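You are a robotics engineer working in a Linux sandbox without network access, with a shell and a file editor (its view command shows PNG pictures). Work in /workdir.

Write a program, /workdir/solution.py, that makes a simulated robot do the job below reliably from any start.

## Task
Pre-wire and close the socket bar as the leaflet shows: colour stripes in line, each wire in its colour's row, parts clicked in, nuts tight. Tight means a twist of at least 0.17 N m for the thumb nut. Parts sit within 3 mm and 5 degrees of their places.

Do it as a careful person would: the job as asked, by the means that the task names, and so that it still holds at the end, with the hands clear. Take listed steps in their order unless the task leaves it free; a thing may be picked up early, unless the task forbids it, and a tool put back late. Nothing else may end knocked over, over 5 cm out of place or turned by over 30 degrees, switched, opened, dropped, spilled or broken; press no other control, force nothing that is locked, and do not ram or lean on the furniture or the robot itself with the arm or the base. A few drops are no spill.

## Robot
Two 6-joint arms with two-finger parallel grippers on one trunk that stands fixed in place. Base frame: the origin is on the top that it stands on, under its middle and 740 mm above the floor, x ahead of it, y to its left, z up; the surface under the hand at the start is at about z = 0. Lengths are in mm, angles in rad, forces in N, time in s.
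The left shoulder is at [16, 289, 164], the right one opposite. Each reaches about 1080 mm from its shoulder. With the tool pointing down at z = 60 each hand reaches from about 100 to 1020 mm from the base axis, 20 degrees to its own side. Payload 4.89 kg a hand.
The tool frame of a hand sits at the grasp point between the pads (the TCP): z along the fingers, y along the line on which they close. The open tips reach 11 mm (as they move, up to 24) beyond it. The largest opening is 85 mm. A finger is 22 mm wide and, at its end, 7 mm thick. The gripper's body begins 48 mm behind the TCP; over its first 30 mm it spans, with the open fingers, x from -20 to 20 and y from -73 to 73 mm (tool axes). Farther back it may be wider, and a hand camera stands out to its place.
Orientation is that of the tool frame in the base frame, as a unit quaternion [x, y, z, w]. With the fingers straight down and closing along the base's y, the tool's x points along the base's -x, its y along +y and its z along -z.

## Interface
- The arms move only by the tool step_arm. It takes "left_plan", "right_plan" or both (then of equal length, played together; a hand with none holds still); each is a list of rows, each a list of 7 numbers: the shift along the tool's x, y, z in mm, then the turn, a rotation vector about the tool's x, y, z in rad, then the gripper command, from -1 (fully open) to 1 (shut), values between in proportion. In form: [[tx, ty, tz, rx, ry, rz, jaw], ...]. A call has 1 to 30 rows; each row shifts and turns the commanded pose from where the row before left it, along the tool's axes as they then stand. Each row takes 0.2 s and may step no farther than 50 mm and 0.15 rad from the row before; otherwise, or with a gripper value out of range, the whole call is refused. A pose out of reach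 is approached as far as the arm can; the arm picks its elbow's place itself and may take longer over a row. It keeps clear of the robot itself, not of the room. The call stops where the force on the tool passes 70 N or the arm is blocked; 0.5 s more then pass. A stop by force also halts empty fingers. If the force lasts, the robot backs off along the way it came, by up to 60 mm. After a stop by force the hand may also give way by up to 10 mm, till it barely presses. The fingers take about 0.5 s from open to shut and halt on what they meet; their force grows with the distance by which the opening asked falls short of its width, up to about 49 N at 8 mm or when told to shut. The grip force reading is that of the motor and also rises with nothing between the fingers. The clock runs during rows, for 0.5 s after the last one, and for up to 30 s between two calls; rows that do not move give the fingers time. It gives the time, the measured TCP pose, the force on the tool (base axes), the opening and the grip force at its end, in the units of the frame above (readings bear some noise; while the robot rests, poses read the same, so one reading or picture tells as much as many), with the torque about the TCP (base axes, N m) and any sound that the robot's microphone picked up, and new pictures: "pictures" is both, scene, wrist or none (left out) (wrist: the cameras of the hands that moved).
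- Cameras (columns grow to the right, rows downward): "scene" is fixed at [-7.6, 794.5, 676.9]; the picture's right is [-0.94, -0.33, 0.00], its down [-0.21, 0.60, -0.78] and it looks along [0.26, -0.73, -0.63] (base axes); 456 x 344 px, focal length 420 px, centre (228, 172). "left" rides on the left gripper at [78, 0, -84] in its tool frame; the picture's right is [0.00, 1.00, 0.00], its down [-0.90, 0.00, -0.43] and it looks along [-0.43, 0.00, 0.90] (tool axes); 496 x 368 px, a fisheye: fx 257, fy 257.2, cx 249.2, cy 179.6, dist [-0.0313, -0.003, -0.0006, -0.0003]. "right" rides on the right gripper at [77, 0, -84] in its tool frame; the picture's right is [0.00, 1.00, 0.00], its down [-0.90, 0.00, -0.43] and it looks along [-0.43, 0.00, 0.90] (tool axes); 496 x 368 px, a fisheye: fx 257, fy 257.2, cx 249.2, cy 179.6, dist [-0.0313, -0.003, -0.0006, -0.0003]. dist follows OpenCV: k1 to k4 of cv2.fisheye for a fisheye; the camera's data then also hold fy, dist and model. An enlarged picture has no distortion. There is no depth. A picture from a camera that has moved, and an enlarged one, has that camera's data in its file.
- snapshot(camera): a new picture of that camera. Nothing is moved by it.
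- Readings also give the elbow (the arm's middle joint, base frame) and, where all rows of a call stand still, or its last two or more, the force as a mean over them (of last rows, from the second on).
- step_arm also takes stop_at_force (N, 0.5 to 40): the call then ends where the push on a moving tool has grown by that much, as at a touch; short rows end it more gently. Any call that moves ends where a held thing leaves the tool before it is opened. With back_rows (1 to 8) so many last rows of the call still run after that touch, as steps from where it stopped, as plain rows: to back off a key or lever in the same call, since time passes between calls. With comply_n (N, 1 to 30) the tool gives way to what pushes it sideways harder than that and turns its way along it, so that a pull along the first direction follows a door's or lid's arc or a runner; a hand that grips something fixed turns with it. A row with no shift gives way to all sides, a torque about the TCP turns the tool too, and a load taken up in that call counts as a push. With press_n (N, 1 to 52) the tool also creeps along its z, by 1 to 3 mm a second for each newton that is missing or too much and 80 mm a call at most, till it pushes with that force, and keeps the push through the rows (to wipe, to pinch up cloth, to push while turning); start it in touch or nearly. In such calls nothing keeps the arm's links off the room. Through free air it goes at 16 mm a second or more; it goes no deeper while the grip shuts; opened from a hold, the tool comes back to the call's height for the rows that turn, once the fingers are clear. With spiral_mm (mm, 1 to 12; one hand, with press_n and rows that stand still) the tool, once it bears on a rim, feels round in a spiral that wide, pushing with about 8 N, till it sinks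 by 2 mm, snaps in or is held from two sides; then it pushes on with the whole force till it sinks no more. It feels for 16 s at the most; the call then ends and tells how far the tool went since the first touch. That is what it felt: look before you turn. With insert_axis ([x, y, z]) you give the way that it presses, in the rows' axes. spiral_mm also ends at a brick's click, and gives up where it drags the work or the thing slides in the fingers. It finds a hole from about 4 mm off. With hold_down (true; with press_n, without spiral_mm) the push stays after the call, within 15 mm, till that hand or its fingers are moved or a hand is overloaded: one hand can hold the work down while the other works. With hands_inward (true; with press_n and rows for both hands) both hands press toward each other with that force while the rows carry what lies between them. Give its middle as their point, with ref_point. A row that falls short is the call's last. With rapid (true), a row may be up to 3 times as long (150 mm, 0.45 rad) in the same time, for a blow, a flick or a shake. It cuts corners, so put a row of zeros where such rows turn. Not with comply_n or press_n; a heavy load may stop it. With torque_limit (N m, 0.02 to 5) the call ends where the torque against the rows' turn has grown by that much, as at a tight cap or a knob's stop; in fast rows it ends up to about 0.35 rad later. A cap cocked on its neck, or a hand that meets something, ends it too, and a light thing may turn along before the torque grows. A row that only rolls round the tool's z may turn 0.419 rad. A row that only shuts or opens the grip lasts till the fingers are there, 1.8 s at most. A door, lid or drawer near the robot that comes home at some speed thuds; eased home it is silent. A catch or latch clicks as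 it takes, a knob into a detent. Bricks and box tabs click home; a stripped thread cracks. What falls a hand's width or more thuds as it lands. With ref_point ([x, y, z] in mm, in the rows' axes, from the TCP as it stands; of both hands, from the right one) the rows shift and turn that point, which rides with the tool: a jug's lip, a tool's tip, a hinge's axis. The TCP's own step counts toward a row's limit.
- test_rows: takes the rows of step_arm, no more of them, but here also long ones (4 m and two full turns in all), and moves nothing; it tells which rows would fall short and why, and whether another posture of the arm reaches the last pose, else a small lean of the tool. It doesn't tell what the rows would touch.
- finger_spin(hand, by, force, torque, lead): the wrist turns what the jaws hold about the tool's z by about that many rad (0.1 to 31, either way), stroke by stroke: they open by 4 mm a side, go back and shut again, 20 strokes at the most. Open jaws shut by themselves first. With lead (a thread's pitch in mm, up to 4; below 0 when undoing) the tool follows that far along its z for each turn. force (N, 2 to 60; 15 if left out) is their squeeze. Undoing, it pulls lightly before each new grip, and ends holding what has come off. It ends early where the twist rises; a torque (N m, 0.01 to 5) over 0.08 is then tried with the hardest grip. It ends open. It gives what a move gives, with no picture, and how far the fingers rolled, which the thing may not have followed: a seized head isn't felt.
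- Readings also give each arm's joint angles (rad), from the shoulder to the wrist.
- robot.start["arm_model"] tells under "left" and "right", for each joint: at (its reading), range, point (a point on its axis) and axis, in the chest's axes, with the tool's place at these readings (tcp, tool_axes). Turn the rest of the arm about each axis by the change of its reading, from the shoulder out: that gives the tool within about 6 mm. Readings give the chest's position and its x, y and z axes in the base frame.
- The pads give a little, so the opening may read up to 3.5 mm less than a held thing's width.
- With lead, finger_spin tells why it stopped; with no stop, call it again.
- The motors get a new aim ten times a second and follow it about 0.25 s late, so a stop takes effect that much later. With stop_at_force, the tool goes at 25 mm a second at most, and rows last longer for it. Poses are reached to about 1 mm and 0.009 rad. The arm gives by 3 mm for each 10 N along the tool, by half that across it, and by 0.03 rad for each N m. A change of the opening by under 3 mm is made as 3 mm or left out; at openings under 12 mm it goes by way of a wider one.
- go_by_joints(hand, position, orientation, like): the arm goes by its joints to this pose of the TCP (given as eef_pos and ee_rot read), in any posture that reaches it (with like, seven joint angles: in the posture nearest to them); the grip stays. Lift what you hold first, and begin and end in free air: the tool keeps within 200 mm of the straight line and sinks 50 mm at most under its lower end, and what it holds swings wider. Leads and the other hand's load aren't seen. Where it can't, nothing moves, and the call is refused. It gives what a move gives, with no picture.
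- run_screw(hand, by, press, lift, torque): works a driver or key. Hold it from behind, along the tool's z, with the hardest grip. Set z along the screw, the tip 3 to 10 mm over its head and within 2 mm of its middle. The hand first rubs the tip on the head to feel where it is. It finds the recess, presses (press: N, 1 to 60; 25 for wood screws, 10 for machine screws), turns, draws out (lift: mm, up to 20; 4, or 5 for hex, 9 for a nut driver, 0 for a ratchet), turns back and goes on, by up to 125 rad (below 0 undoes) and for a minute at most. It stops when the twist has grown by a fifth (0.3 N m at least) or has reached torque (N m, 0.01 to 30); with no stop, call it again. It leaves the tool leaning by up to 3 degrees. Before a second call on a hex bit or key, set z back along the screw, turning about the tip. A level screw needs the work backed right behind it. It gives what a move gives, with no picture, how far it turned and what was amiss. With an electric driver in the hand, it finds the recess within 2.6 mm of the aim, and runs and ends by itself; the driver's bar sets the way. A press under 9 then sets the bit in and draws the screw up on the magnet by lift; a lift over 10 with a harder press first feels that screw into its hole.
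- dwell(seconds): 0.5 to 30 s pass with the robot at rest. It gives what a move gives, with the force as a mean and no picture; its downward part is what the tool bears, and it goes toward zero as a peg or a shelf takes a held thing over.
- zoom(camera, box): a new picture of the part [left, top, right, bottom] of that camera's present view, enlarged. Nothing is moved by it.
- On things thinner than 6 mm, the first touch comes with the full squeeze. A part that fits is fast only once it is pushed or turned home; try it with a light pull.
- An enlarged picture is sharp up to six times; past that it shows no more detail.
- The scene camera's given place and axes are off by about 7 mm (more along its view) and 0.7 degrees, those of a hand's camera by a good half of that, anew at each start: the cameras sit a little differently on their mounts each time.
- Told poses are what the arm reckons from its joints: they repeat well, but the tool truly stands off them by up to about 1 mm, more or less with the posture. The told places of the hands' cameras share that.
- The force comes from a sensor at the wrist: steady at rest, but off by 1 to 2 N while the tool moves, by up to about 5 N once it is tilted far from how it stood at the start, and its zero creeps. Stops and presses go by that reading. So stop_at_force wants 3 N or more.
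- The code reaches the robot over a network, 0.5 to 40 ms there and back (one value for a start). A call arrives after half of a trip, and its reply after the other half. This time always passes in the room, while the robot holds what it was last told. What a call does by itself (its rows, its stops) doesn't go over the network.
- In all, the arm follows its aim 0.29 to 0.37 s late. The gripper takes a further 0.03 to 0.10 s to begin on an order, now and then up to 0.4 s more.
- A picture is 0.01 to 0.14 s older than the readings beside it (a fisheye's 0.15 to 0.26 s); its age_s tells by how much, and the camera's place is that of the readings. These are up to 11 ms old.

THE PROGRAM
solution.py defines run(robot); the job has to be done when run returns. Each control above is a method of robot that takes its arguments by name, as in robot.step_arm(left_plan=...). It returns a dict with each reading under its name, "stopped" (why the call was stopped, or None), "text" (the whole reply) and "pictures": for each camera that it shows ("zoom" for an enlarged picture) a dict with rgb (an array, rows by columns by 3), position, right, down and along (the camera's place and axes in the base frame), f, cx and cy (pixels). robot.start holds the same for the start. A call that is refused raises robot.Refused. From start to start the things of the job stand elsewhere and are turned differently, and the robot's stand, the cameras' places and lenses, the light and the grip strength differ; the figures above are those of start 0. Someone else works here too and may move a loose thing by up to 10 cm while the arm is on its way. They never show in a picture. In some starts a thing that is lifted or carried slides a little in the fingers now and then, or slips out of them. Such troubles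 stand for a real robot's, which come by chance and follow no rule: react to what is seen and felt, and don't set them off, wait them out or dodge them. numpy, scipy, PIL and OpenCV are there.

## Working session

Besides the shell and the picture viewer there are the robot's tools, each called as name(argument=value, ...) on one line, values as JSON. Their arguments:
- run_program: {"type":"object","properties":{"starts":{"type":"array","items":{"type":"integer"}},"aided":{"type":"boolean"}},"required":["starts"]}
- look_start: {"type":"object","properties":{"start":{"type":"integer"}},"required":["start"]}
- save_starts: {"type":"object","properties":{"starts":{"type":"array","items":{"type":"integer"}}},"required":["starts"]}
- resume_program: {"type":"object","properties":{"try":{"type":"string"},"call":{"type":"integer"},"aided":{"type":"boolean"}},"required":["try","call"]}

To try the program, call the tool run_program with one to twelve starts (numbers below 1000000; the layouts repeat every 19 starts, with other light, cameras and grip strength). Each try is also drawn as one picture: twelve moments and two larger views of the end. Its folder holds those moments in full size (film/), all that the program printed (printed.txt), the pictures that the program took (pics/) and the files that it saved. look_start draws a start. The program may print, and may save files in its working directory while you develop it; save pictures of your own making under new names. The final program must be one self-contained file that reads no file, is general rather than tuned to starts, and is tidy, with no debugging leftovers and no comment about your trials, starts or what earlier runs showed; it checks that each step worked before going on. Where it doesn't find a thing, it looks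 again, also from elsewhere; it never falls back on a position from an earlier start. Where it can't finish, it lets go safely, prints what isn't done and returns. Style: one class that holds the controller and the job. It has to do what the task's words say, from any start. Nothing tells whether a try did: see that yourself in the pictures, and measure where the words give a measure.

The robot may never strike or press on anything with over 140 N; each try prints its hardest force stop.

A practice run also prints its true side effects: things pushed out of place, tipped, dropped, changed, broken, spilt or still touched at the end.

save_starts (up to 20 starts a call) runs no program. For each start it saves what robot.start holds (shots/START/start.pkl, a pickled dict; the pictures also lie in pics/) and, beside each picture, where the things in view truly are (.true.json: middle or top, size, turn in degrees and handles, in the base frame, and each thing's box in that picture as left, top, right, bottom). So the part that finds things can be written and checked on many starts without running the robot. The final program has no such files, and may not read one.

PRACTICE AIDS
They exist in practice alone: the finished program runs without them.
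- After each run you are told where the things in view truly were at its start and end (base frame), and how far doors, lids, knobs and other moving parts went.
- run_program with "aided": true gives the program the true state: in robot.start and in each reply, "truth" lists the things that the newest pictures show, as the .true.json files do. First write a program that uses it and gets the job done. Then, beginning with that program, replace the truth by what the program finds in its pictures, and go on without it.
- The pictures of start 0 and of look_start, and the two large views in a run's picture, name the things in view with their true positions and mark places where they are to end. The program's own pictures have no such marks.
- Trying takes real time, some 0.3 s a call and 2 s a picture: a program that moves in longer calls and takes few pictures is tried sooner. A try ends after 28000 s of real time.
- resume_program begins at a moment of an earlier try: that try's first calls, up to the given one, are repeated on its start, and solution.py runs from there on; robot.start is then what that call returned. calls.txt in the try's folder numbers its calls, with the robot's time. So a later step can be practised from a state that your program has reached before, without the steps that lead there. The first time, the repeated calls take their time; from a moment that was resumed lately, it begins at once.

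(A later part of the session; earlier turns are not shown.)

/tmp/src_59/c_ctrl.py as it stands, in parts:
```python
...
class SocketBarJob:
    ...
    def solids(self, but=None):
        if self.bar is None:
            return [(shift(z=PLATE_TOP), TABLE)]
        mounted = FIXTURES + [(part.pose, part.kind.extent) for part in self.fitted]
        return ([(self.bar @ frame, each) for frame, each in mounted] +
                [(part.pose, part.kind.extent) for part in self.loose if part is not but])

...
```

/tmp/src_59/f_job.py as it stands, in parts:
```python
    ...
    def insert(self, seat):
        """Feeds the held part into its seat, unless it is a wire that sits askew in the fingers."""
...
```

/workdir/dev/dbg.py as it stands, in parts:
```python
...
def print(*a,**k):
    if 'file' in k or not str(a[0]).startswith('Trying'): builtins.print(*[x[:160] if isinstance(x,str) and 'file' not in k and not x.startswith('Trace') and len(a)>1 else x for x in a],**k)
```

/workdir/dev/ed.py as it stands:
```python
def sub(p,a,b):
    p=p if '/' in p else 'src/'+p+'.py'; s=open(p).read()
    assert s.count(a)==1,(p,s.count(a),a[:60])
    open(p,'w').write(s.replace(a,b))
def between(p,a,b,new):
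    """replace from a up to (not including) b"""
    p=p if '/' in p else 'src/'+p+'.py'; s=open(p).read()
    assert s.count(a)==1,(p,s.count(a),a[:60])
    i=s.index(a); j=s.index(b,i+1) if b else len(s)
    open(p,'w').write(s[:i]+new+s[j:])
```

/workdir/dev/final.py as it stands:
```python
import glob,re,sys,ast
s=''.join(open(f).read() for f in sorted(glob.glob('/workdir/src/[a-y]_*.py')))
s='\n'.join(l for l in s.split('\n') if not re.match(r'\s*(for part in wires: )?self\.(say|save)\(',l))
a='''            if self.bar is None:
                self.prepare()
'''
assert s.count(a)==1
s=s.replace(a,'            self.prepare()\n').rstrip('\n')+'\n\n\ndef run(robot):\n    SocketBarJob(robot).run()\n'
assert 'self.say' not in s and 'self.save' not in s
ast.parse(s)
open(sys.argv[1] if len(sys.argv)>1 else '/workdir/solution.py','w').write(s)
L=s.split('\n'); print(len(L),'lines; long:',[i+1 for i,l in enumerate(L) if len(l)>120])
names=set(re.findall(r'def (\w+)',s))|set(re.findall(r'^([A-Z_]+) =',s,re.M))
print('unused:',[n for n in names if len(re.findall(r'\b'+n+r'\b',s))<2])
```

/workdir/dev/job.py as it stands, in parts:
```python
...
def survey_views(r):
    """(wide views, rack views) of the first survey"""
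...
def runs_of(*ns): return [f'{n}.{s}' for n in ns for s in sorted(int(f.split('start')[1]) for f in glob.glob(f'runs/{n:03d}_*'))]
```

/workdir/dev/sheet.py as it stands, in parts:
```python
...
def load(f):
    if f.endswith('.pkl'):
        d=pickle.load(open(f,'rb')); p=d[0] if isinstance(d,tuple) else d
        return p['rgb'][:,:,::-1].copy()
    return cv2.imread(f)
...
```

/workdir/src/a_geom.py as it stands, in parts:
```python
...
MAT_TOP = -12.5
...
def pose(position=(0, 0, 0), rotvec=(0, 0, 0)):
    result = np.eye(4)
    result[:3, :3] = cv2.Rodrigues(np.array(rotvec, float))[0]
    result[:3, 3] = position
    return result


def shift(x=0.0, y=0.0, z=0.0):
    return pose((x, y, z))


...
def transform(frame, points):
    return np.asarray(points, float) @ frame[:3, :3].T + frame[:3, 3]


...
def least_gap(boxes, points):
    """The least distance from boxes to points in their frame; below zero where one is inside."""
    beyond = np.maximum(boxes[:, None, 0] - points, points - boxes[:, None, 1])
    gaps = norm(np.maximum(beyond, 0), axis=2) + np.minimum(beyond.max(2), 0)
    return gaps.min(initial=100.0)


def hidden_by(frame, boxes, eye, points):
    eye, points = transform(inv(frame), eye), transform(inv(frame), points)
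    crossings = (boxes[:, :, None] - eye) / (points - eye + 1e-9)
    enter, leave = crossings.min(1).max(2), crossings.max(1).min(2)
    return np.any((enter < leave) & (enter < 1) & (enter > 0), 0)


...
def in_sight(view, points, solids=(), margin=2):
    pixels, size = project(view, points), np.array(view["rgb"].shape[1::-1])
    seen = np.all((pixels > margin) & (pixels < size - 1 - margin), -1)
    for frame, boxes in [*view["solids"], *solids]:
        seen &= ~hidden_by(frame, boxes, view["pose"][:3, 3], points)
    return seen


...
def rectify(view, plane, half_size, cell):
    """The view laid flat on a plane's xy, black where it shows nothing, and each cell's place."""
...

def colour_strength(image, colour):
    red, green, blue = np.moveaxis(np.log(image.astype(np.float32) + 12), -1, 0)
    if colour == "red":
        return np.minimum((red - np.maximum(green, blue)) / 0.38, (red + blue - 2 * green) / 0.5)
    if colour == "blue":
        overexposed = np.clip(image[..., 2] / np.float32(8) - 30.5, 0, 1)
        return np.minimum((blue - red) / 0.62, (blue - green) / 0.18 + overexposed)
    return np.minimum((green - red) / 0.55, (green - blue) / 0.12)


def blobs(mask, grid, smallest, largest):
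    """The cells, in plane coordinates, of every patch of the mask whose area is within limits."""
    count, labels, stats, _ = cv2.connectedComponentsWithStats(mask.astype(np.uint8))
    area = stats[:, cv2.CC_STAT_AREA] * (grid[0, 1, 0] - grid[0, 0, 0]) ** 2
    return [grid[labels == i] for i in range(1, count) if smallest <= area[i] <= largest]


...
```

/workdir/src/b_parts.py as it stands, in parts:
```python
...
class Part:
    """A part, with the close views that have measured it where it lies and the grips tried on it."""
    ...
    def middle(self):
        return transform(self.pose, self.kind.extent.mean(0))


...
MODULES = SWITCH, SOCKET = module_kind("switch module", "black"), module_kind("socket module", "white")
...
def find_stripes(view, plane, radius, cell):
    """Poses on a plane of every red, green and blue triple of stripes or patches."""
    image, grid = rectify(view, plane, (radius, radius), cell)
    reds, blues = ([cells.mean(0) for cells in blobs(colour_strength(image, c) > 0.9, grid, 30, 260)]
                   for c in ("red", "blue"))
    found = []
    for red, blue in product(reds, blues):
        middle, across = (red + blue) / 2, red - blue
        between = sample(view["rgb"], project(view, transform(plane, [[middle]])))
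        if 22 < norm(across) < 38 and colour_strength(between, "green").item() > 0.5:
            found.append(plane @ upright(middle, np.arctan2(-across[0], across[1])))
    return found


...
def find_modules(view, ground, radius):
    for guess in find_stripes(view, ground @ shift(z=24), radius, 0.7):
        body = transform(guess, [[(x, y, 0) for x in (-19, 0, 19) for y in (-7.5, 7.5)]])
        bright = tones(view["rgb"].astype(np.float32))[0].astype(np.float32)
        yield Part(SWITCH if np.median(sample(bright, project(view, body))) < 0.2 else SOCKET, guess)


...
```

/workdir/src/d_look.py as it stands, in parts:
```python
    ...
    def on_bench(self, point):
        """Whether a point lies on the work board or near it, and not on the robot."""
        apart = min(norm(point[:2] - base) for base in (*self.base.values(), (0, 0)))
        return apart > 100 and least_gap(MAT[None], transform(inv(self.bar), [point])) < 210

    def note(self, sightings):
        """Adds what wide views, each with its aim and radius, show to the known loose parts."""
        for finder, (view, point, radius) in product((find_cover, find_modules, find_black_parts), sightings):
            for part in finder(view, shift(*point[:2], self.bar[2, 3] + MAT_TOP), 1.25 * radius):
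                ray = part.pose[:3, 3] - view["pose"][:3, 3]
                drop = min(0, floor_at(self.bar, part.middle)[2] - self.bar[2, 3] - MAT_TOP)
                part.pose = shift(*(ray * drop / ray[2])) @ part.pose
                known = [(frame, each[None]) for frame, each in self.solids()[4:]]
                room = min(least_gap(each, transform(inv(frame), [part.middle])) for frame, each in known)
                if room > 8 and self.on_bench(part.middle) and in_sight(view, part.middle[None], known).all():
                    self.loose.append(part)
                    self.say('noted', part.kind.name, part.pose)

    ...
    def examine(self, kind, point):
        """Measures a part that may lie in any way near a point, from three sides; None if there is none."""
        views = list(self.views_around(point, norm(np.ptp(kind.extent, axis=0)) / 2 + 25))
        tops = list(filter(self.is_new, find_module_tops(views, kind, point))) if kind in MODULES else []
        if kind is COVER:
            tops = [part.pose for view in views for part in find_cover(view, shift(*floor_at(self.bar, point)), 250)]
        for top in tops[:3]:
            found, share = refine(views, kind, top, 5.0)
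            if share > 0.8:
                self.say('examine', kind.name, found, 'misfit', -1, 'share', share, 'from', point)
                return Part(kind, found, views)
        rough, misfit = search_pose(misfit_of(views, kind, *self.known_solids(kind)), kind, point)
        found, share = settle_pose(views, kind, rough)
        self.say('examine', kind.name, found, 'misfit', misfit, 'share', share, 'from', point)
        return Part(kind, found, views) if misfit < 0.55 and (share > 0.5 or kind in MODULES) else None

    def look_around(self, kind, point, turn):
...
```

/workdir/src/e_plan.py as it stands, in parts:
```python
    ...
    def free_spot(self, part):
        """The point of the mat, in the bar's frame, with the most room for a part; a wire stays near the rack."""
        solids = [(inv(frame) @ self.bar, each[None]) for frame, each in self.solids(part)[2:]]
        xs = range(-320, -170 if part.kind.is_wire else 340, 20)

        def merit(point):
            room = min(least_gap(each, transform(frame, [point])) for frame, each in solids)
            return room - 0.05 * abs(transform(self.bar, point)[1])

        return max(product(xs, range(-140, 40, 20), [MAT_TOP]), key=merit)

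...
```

View /workdir/dev/a.png

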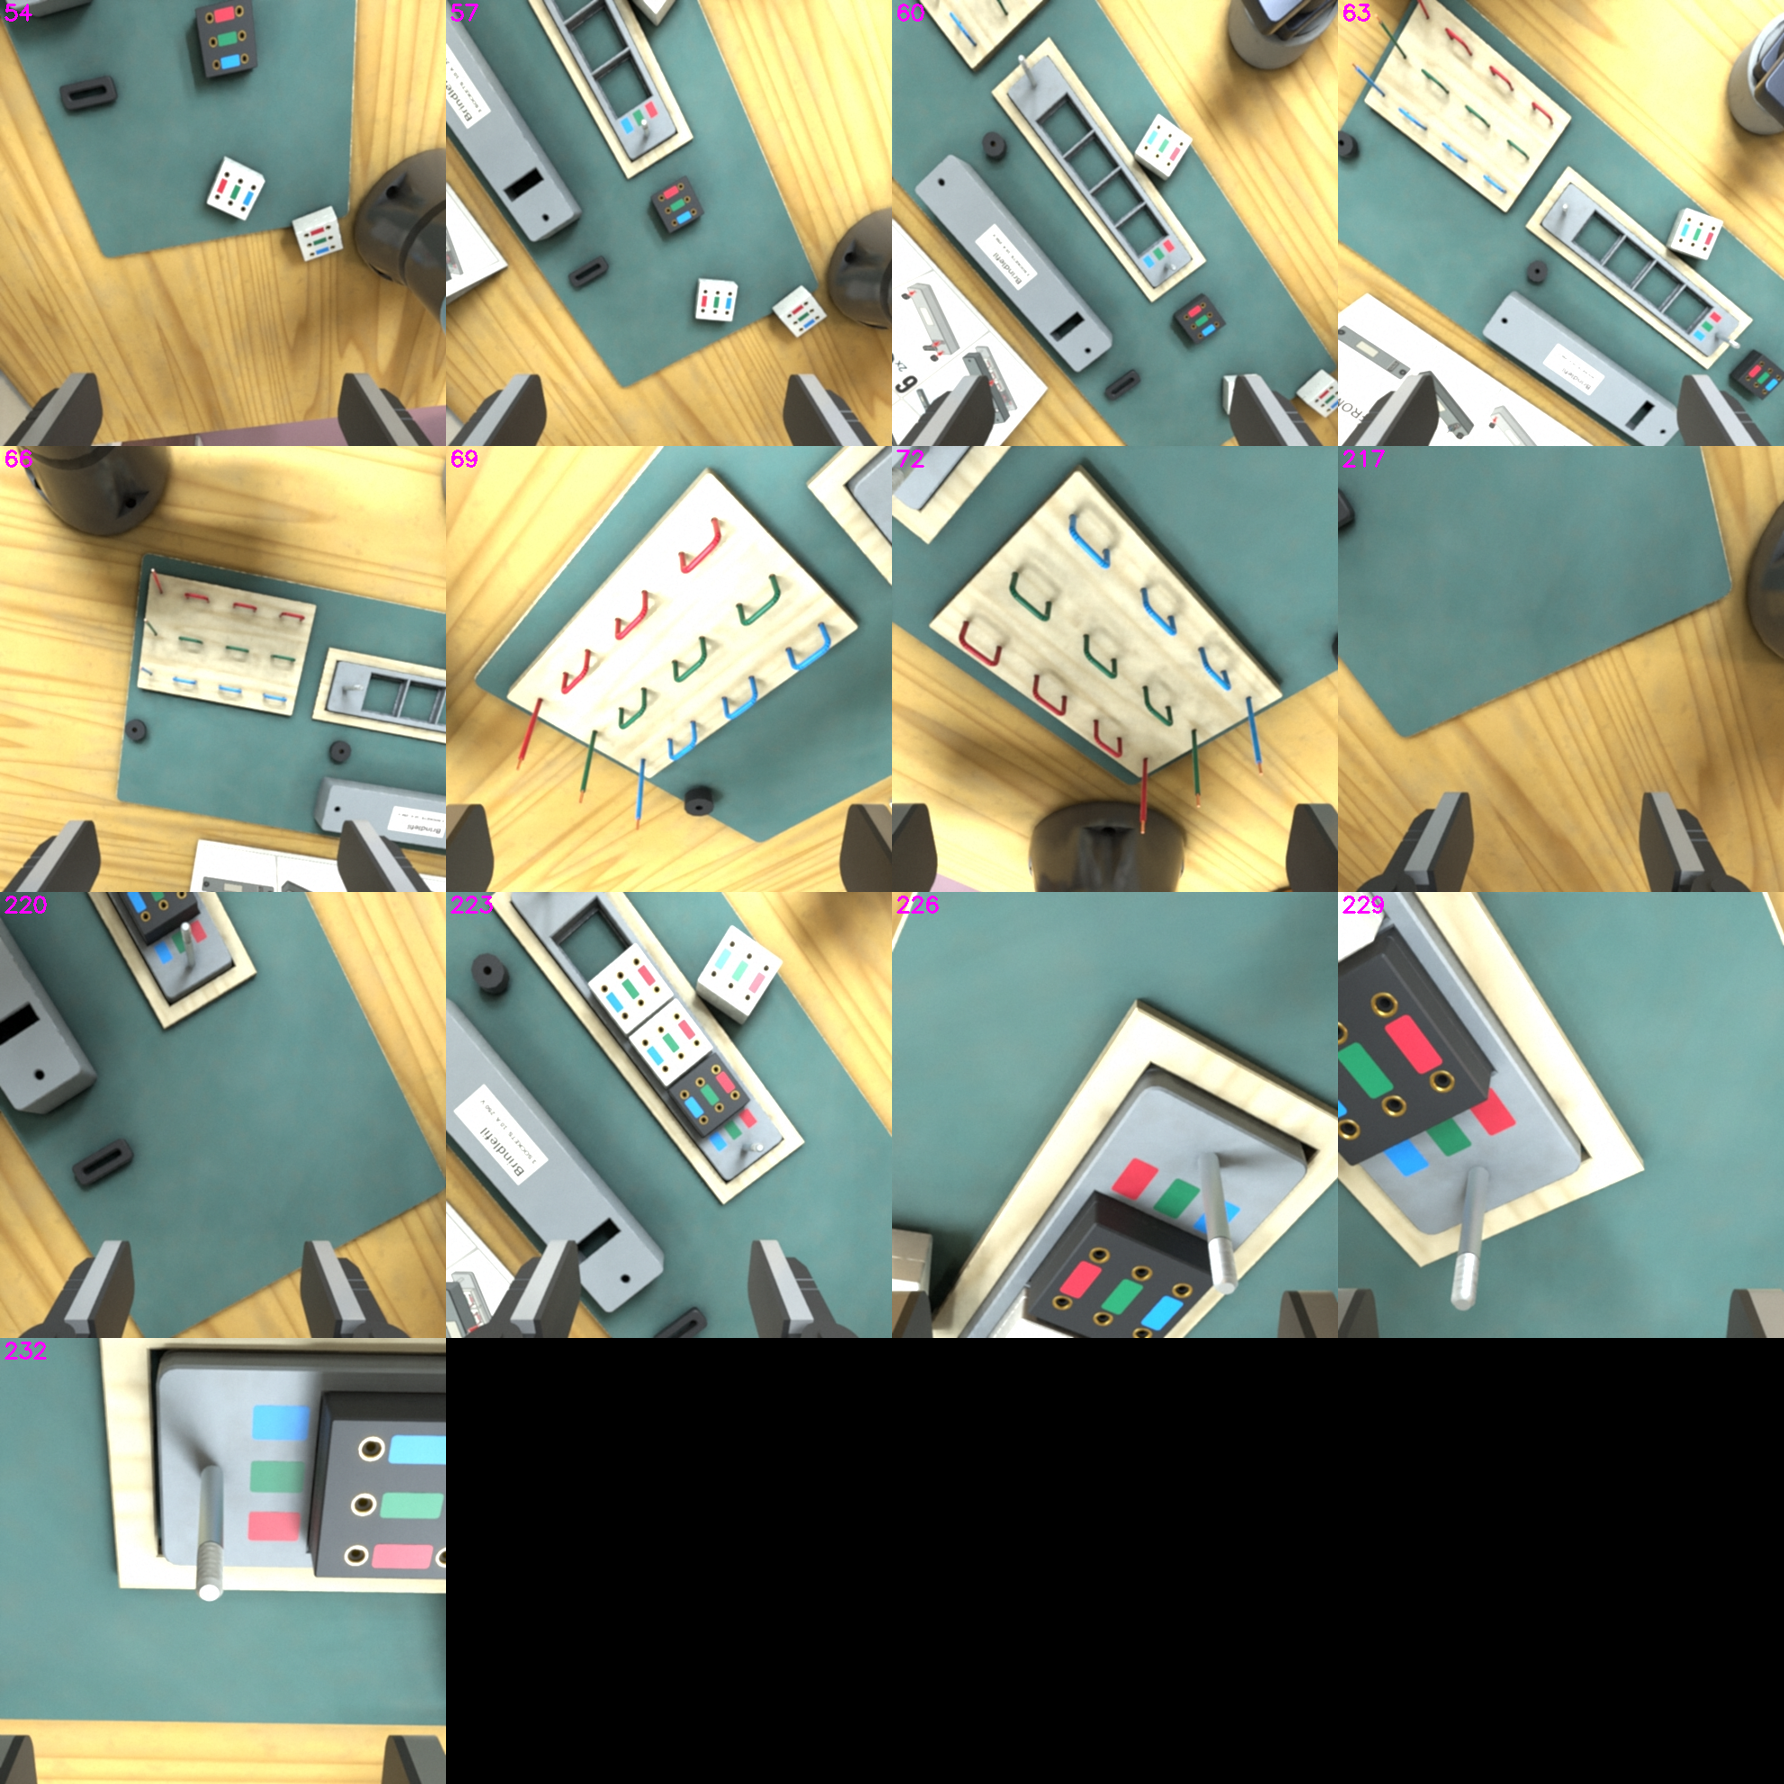

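```bash
cd /workdir && cat > dev/fs.py <<'EOF'
"""find_stripes in all wide views: distance of each find to a known striped face"""
import sys; sys.path.insert(0,'dev')
from job import *
from multiprocessing import Pool
def one(r):
    out=[]
    try: V,_=survey_views(r)
    except Exception: return out
    for i,v in enumerate(V):
        for p in find_modules(v,shift(*v['point'][:2],v['bar'][2,3]+MAT_TOP),250):
            out.append((r,i,p.kind.name[:2],int(p.pose[0,3]),int(p.pose[1,3])))
    return out
if __name__=='__main__':
    with Pool(2) as P: R=sum(P.map(one,runs_of(*map(int,sys.argv[2:]))),[])
    pickle.dump(R,open(sys.argv[1],'wb')); print(len(R))
EOF
python3 dev/fs.py /tmp/old.pkl 50 55 58 59 60 62 69
PYTHONPATH=dev python3 - <<'EOP'
from ed import *
sub('a_geom','''def colour_strength(image, colour):''','''def overexposed(channel):
    return np.clip(channel / np.float32(8) - 30.5, 0, 1)


def colour_strength(image, colour):''')
sub('a_geom','''        overexposed = np.clip(image[..., 2] / np.float32(8) - 30.5, 0, 1)
        return np.minimum((blue - red) / 0.62, (blue - green) / 0.18 + overexposed)''','''        return np.minimum((blue - red) / 0.62, (blue - green) / 0.18 + overexposed(image[..., 2]))''')
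sub('b_parts','''    """Poses on a plane of every red, green and blue triple of stripes or patches."""
    image, grid = rectify(view, plane, (radius, radius), cell)
    reds, blues = ([cells.mean(0) for cells in blobs(colour_strength(image, c) > 0.9, grid, 30, 260)]
                   for c in ("red", "blue"))
''','''    """Poses on a plane of every red, green and blue triple of stripes or patches; glare makes them pale."""
    def strength(pixels, colour):
        return colour_strength(pixels, colour) * (1 + 1.7 * overexposed(pixels.max(-1)))

    image, grid = rectify(view, plane, (radius, radius), cell)
    reds, blues = ([cells.mean(0) for cells in blobs(strength(image, colour) > 0.9, grid, 30, 260)]
                   for colour in ("red", "blue"))
''')
sub('b_parts','colour_strength(between, "green").item()','strength(between, "green").item()')
sub('d_look','''    def note(self, sightings):''','''    def room_at(self, point, solids):
        return min(least_gap(each[None], transform(inv(frame), [point])) for frame, each in solids)

    def note(self, sightings):''') if False else None
sub('a_geom','''def hidden_by(frame''','''def room_at(point, solids):
    return min(least_gap(boxes.reshape(-1, 2, 3), transform(inv(frame), [point])) for frame, boxes in solids)


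def hidden_by(frame''')
sub('d_look','''                room = min(least_gap(each, transform(inv(frame), [part.middle])) for frame, each in known)
                if room > 8 and self.on_bench(part.middle) and in_sight(view, part.middle[None], known).all():
''','''                free = room_at(part.middle, known) > 8 and self.on_bench(part.middle)
                if free and in_sight(view, part.middle[None], known).all():
''')
sub('d_look','''        return Part(kind, found, views) if misfit < 0.55 and (share > 0.5 or kind in MODULES) else None
''','''        part = Part(kind, found, views)
        blank_side_up = kind in MODULES and room_at(part.middle, self.solids()) > 6
        return part if misfit < 0.55 and (share > 0.5 or blank_side_up) else None
''')
sub('e_plan','''        solids = [(inv(frame) @ self.bar, each[None]) for frame, each in self.solids(part)[2:]]
        xs = range(-320, -170 if part.kind.is_wire else 340, 20)

        def merit(point):
            room = min(least_gap(each, transform(frame, [point])) for frame, each in solids)
            return room - 0.05 * abs(transform(self.bar, point)[1])
''','''        solids, xs = self.solids(part)[2:], range(-320, -170 if part.kind.is_wire else 340, 20)

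        def merit(spot):
            point = transform(self.bar, spot)
            return room_at(point, solids) - 0.05 * abs(point[1])
''')
EOP
python3 dev/fs.py /tmp/new.pkl 50 55 58 59 60 62 69
python3 - <<'EOF'
import pickle
A,B=[pickle.load(open(f'/tmp/{n}.pkl','rb')) for n in('old','new')]
same=lambda a,b:a[:3]==b[:3] and abs(a[3]-b[3])+abs(a[4]-b[4])<6
print('lost',[a for a in A if not any(same(a,b) for b in B)])
print('new',[b for b in B if not any(same(a,b) for a in A)])
EOF
```

```text
889
891
lost [('69.1046', 3, 'sw', 300, -32)]
new [('69.287', 2, 'so', 178, 33), ('69.287', 3, 'so', 178, 34), ('69.1046', 3, 'so', 300, -32)]
```

```bash
cd /workdir && for s in 1031 1039 1056; do python3 dev/an.py 69.$s 140 60 | tail -n +13; done; grep -n -B3 -A12 "pop" runs/062_start285/log.txt | cut -c1-200
```

```text
  1/171 inspect socket module [351.19 -56.76 34.23] r[0. 0.] yaw 94.98 1.0 d 6.28
  7/327 entry [ 1.16 -0.17] [-0.01 -0.17 0.03]
  10/376 plan green link right last False cost 11.39 w 3.3 lean 0.0 0.0 roll 0 
  10/381 plan green link right last False cost 11.55 w 3.3 lean 0.03 0.0 roll 0 
  12/456 held [-0.1 -0.17 0.17] r[ 0.13 -0.13] yaw -14.21 0.96
  12/458 held [-0.06 0.24 -0.28] r[0.01 0.21] yaw -1.88 1.0
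  17/610 released 2.88 clicked False
  17/614 pressed 0.51 1
  17/615 #615 1025s step l [249.3, 204.9, 94.8] y-57.2 t0.5 F[-0.1, 1.4, 0.5] o40.3 g0.1 stopped in row 1 (left hand): the held thing left the tool; 
  1/151 strays [417.47 542.68 11.66]
  1/160 examine socket module [417.3 542.41 26.05] r[0. 0.] yaw -76.62 misfit -1 share 0.85 from [417.47 542.68 11.66]
  2/188 inspect socket module [249.45 524.01 13.99] r[0. 0.] yaw -130.06 0.51 d 15.21
  2/198 examine socket module [259.19 514.57 31.73] r[ 7.8 -10.12] yaw -127.43 misfit -1 share 0.92 from [259.29 519.44 11.66]
  10/378 plan green link right last False cost 11.67 w 3.3 lean 0.0 0.0 roll 0 
  10/383 plan green link right last False cost 11.85 w 3.3 lean 0.04 0.0 roll 0 
  14/503 held [0.11 1.1 0.05] r[0.25 0.38] yaw -0.13 0.77
  17/587 released 2.64 clicked False
  17/591 pressed 0.53 1
  19/648 spiral [ 0.18 -0.28 6.58] False [-0.02, 0.06, 0.04]
  17/531 strays [385.11 293.28 15.37] [309.9 245.43 15.37] [327.92 154.54 15.37]
  17/540 examine cable bush [386.12 293.74 20.59] r[0. 0.] yaw 96.00 misfit 0.03 share 0.9 from [385.11 293.28 15.37]
  17/561 released 1.65 clicked False
  17/565 pressed -0.34 1
644-#524 858s step l [300.8, 53.8, 106.7] y-56.9 t0.3 F[-0.5, 0.0, 1.8] o40.0 g0.0  
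645-#525 862s step l [301.5, 53.6, 95.2] y-56.6 t0.1 F[-0.3, 1.3, 23.4] o37.2 g3.3   heard: snap
646-   pressed 0.65 1
647:#526 863s step l [301.5, 53.7, 95.1] y-56.6 t0.5 F[0.0, -0.2, 1.6] o40.5 g0.1  stopped in row 1 (left hand): the held thing left the tool; the commanded pose is now the measured one heard: pop
648-#527 864s step l [301.6, 53.7, 95.1] y-56.6 t0.5 F[0.0, 0.2, 1.7] o53.6 g0.0   heard: snap
649-#528 865s step l [301.4, 53.6, 149.8] y-57.1 t0.1 F[-0.3, 0.2, 1.0] o53.6 g0.1  
650-   SAVED at call 528
651-   ===== 18 thumb nut
652-   plan thumb nut left last True cost 1.1 w 24.8 lean 0.0 0.0 roll 0 [-0.   -0.   16.16] [-122.    0.   56.] r[0. 0.] yaw 180.00
653-#532 876s step l [432.3, -369.8, 132.7] y-110.9 t0.4 F[-0.2, 0.5, 1.7] o35.5 g0.0  
654-   view 533
655-   inspect thumb nut [ 429.46 -360.61   24.48] r[0. 0.] yaw -81.71 0.96 d 1.67
656-   plan thumb nut left last True cost 1.07 w 24.8 lean 0.0 0.0 roll 0 [-0.   -0.   12.16] [-122.    0.   56.] r[0. 0.] yaw 180.00
657-#536 887s step l [429.7, -360.4, 91.3] y-36.6 t0.2 F[-0.1, 0.0, 1.9] o35.5 g0.1  
658-   view 537
659-   locate thumb nut [ 429.31 -360.85   23.65] r[0. 0.] yaw -81.71 0.94 d 0.88 misfit 0.06
```

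```bash
cd /workdir && ./mk full && python3 dev/final.py /tmp/final_70.py && rm -rf /tmp/src_70 && cp -r src /tmp/src_70
```

```text
built
1832 lines; long: []
unused: []
```

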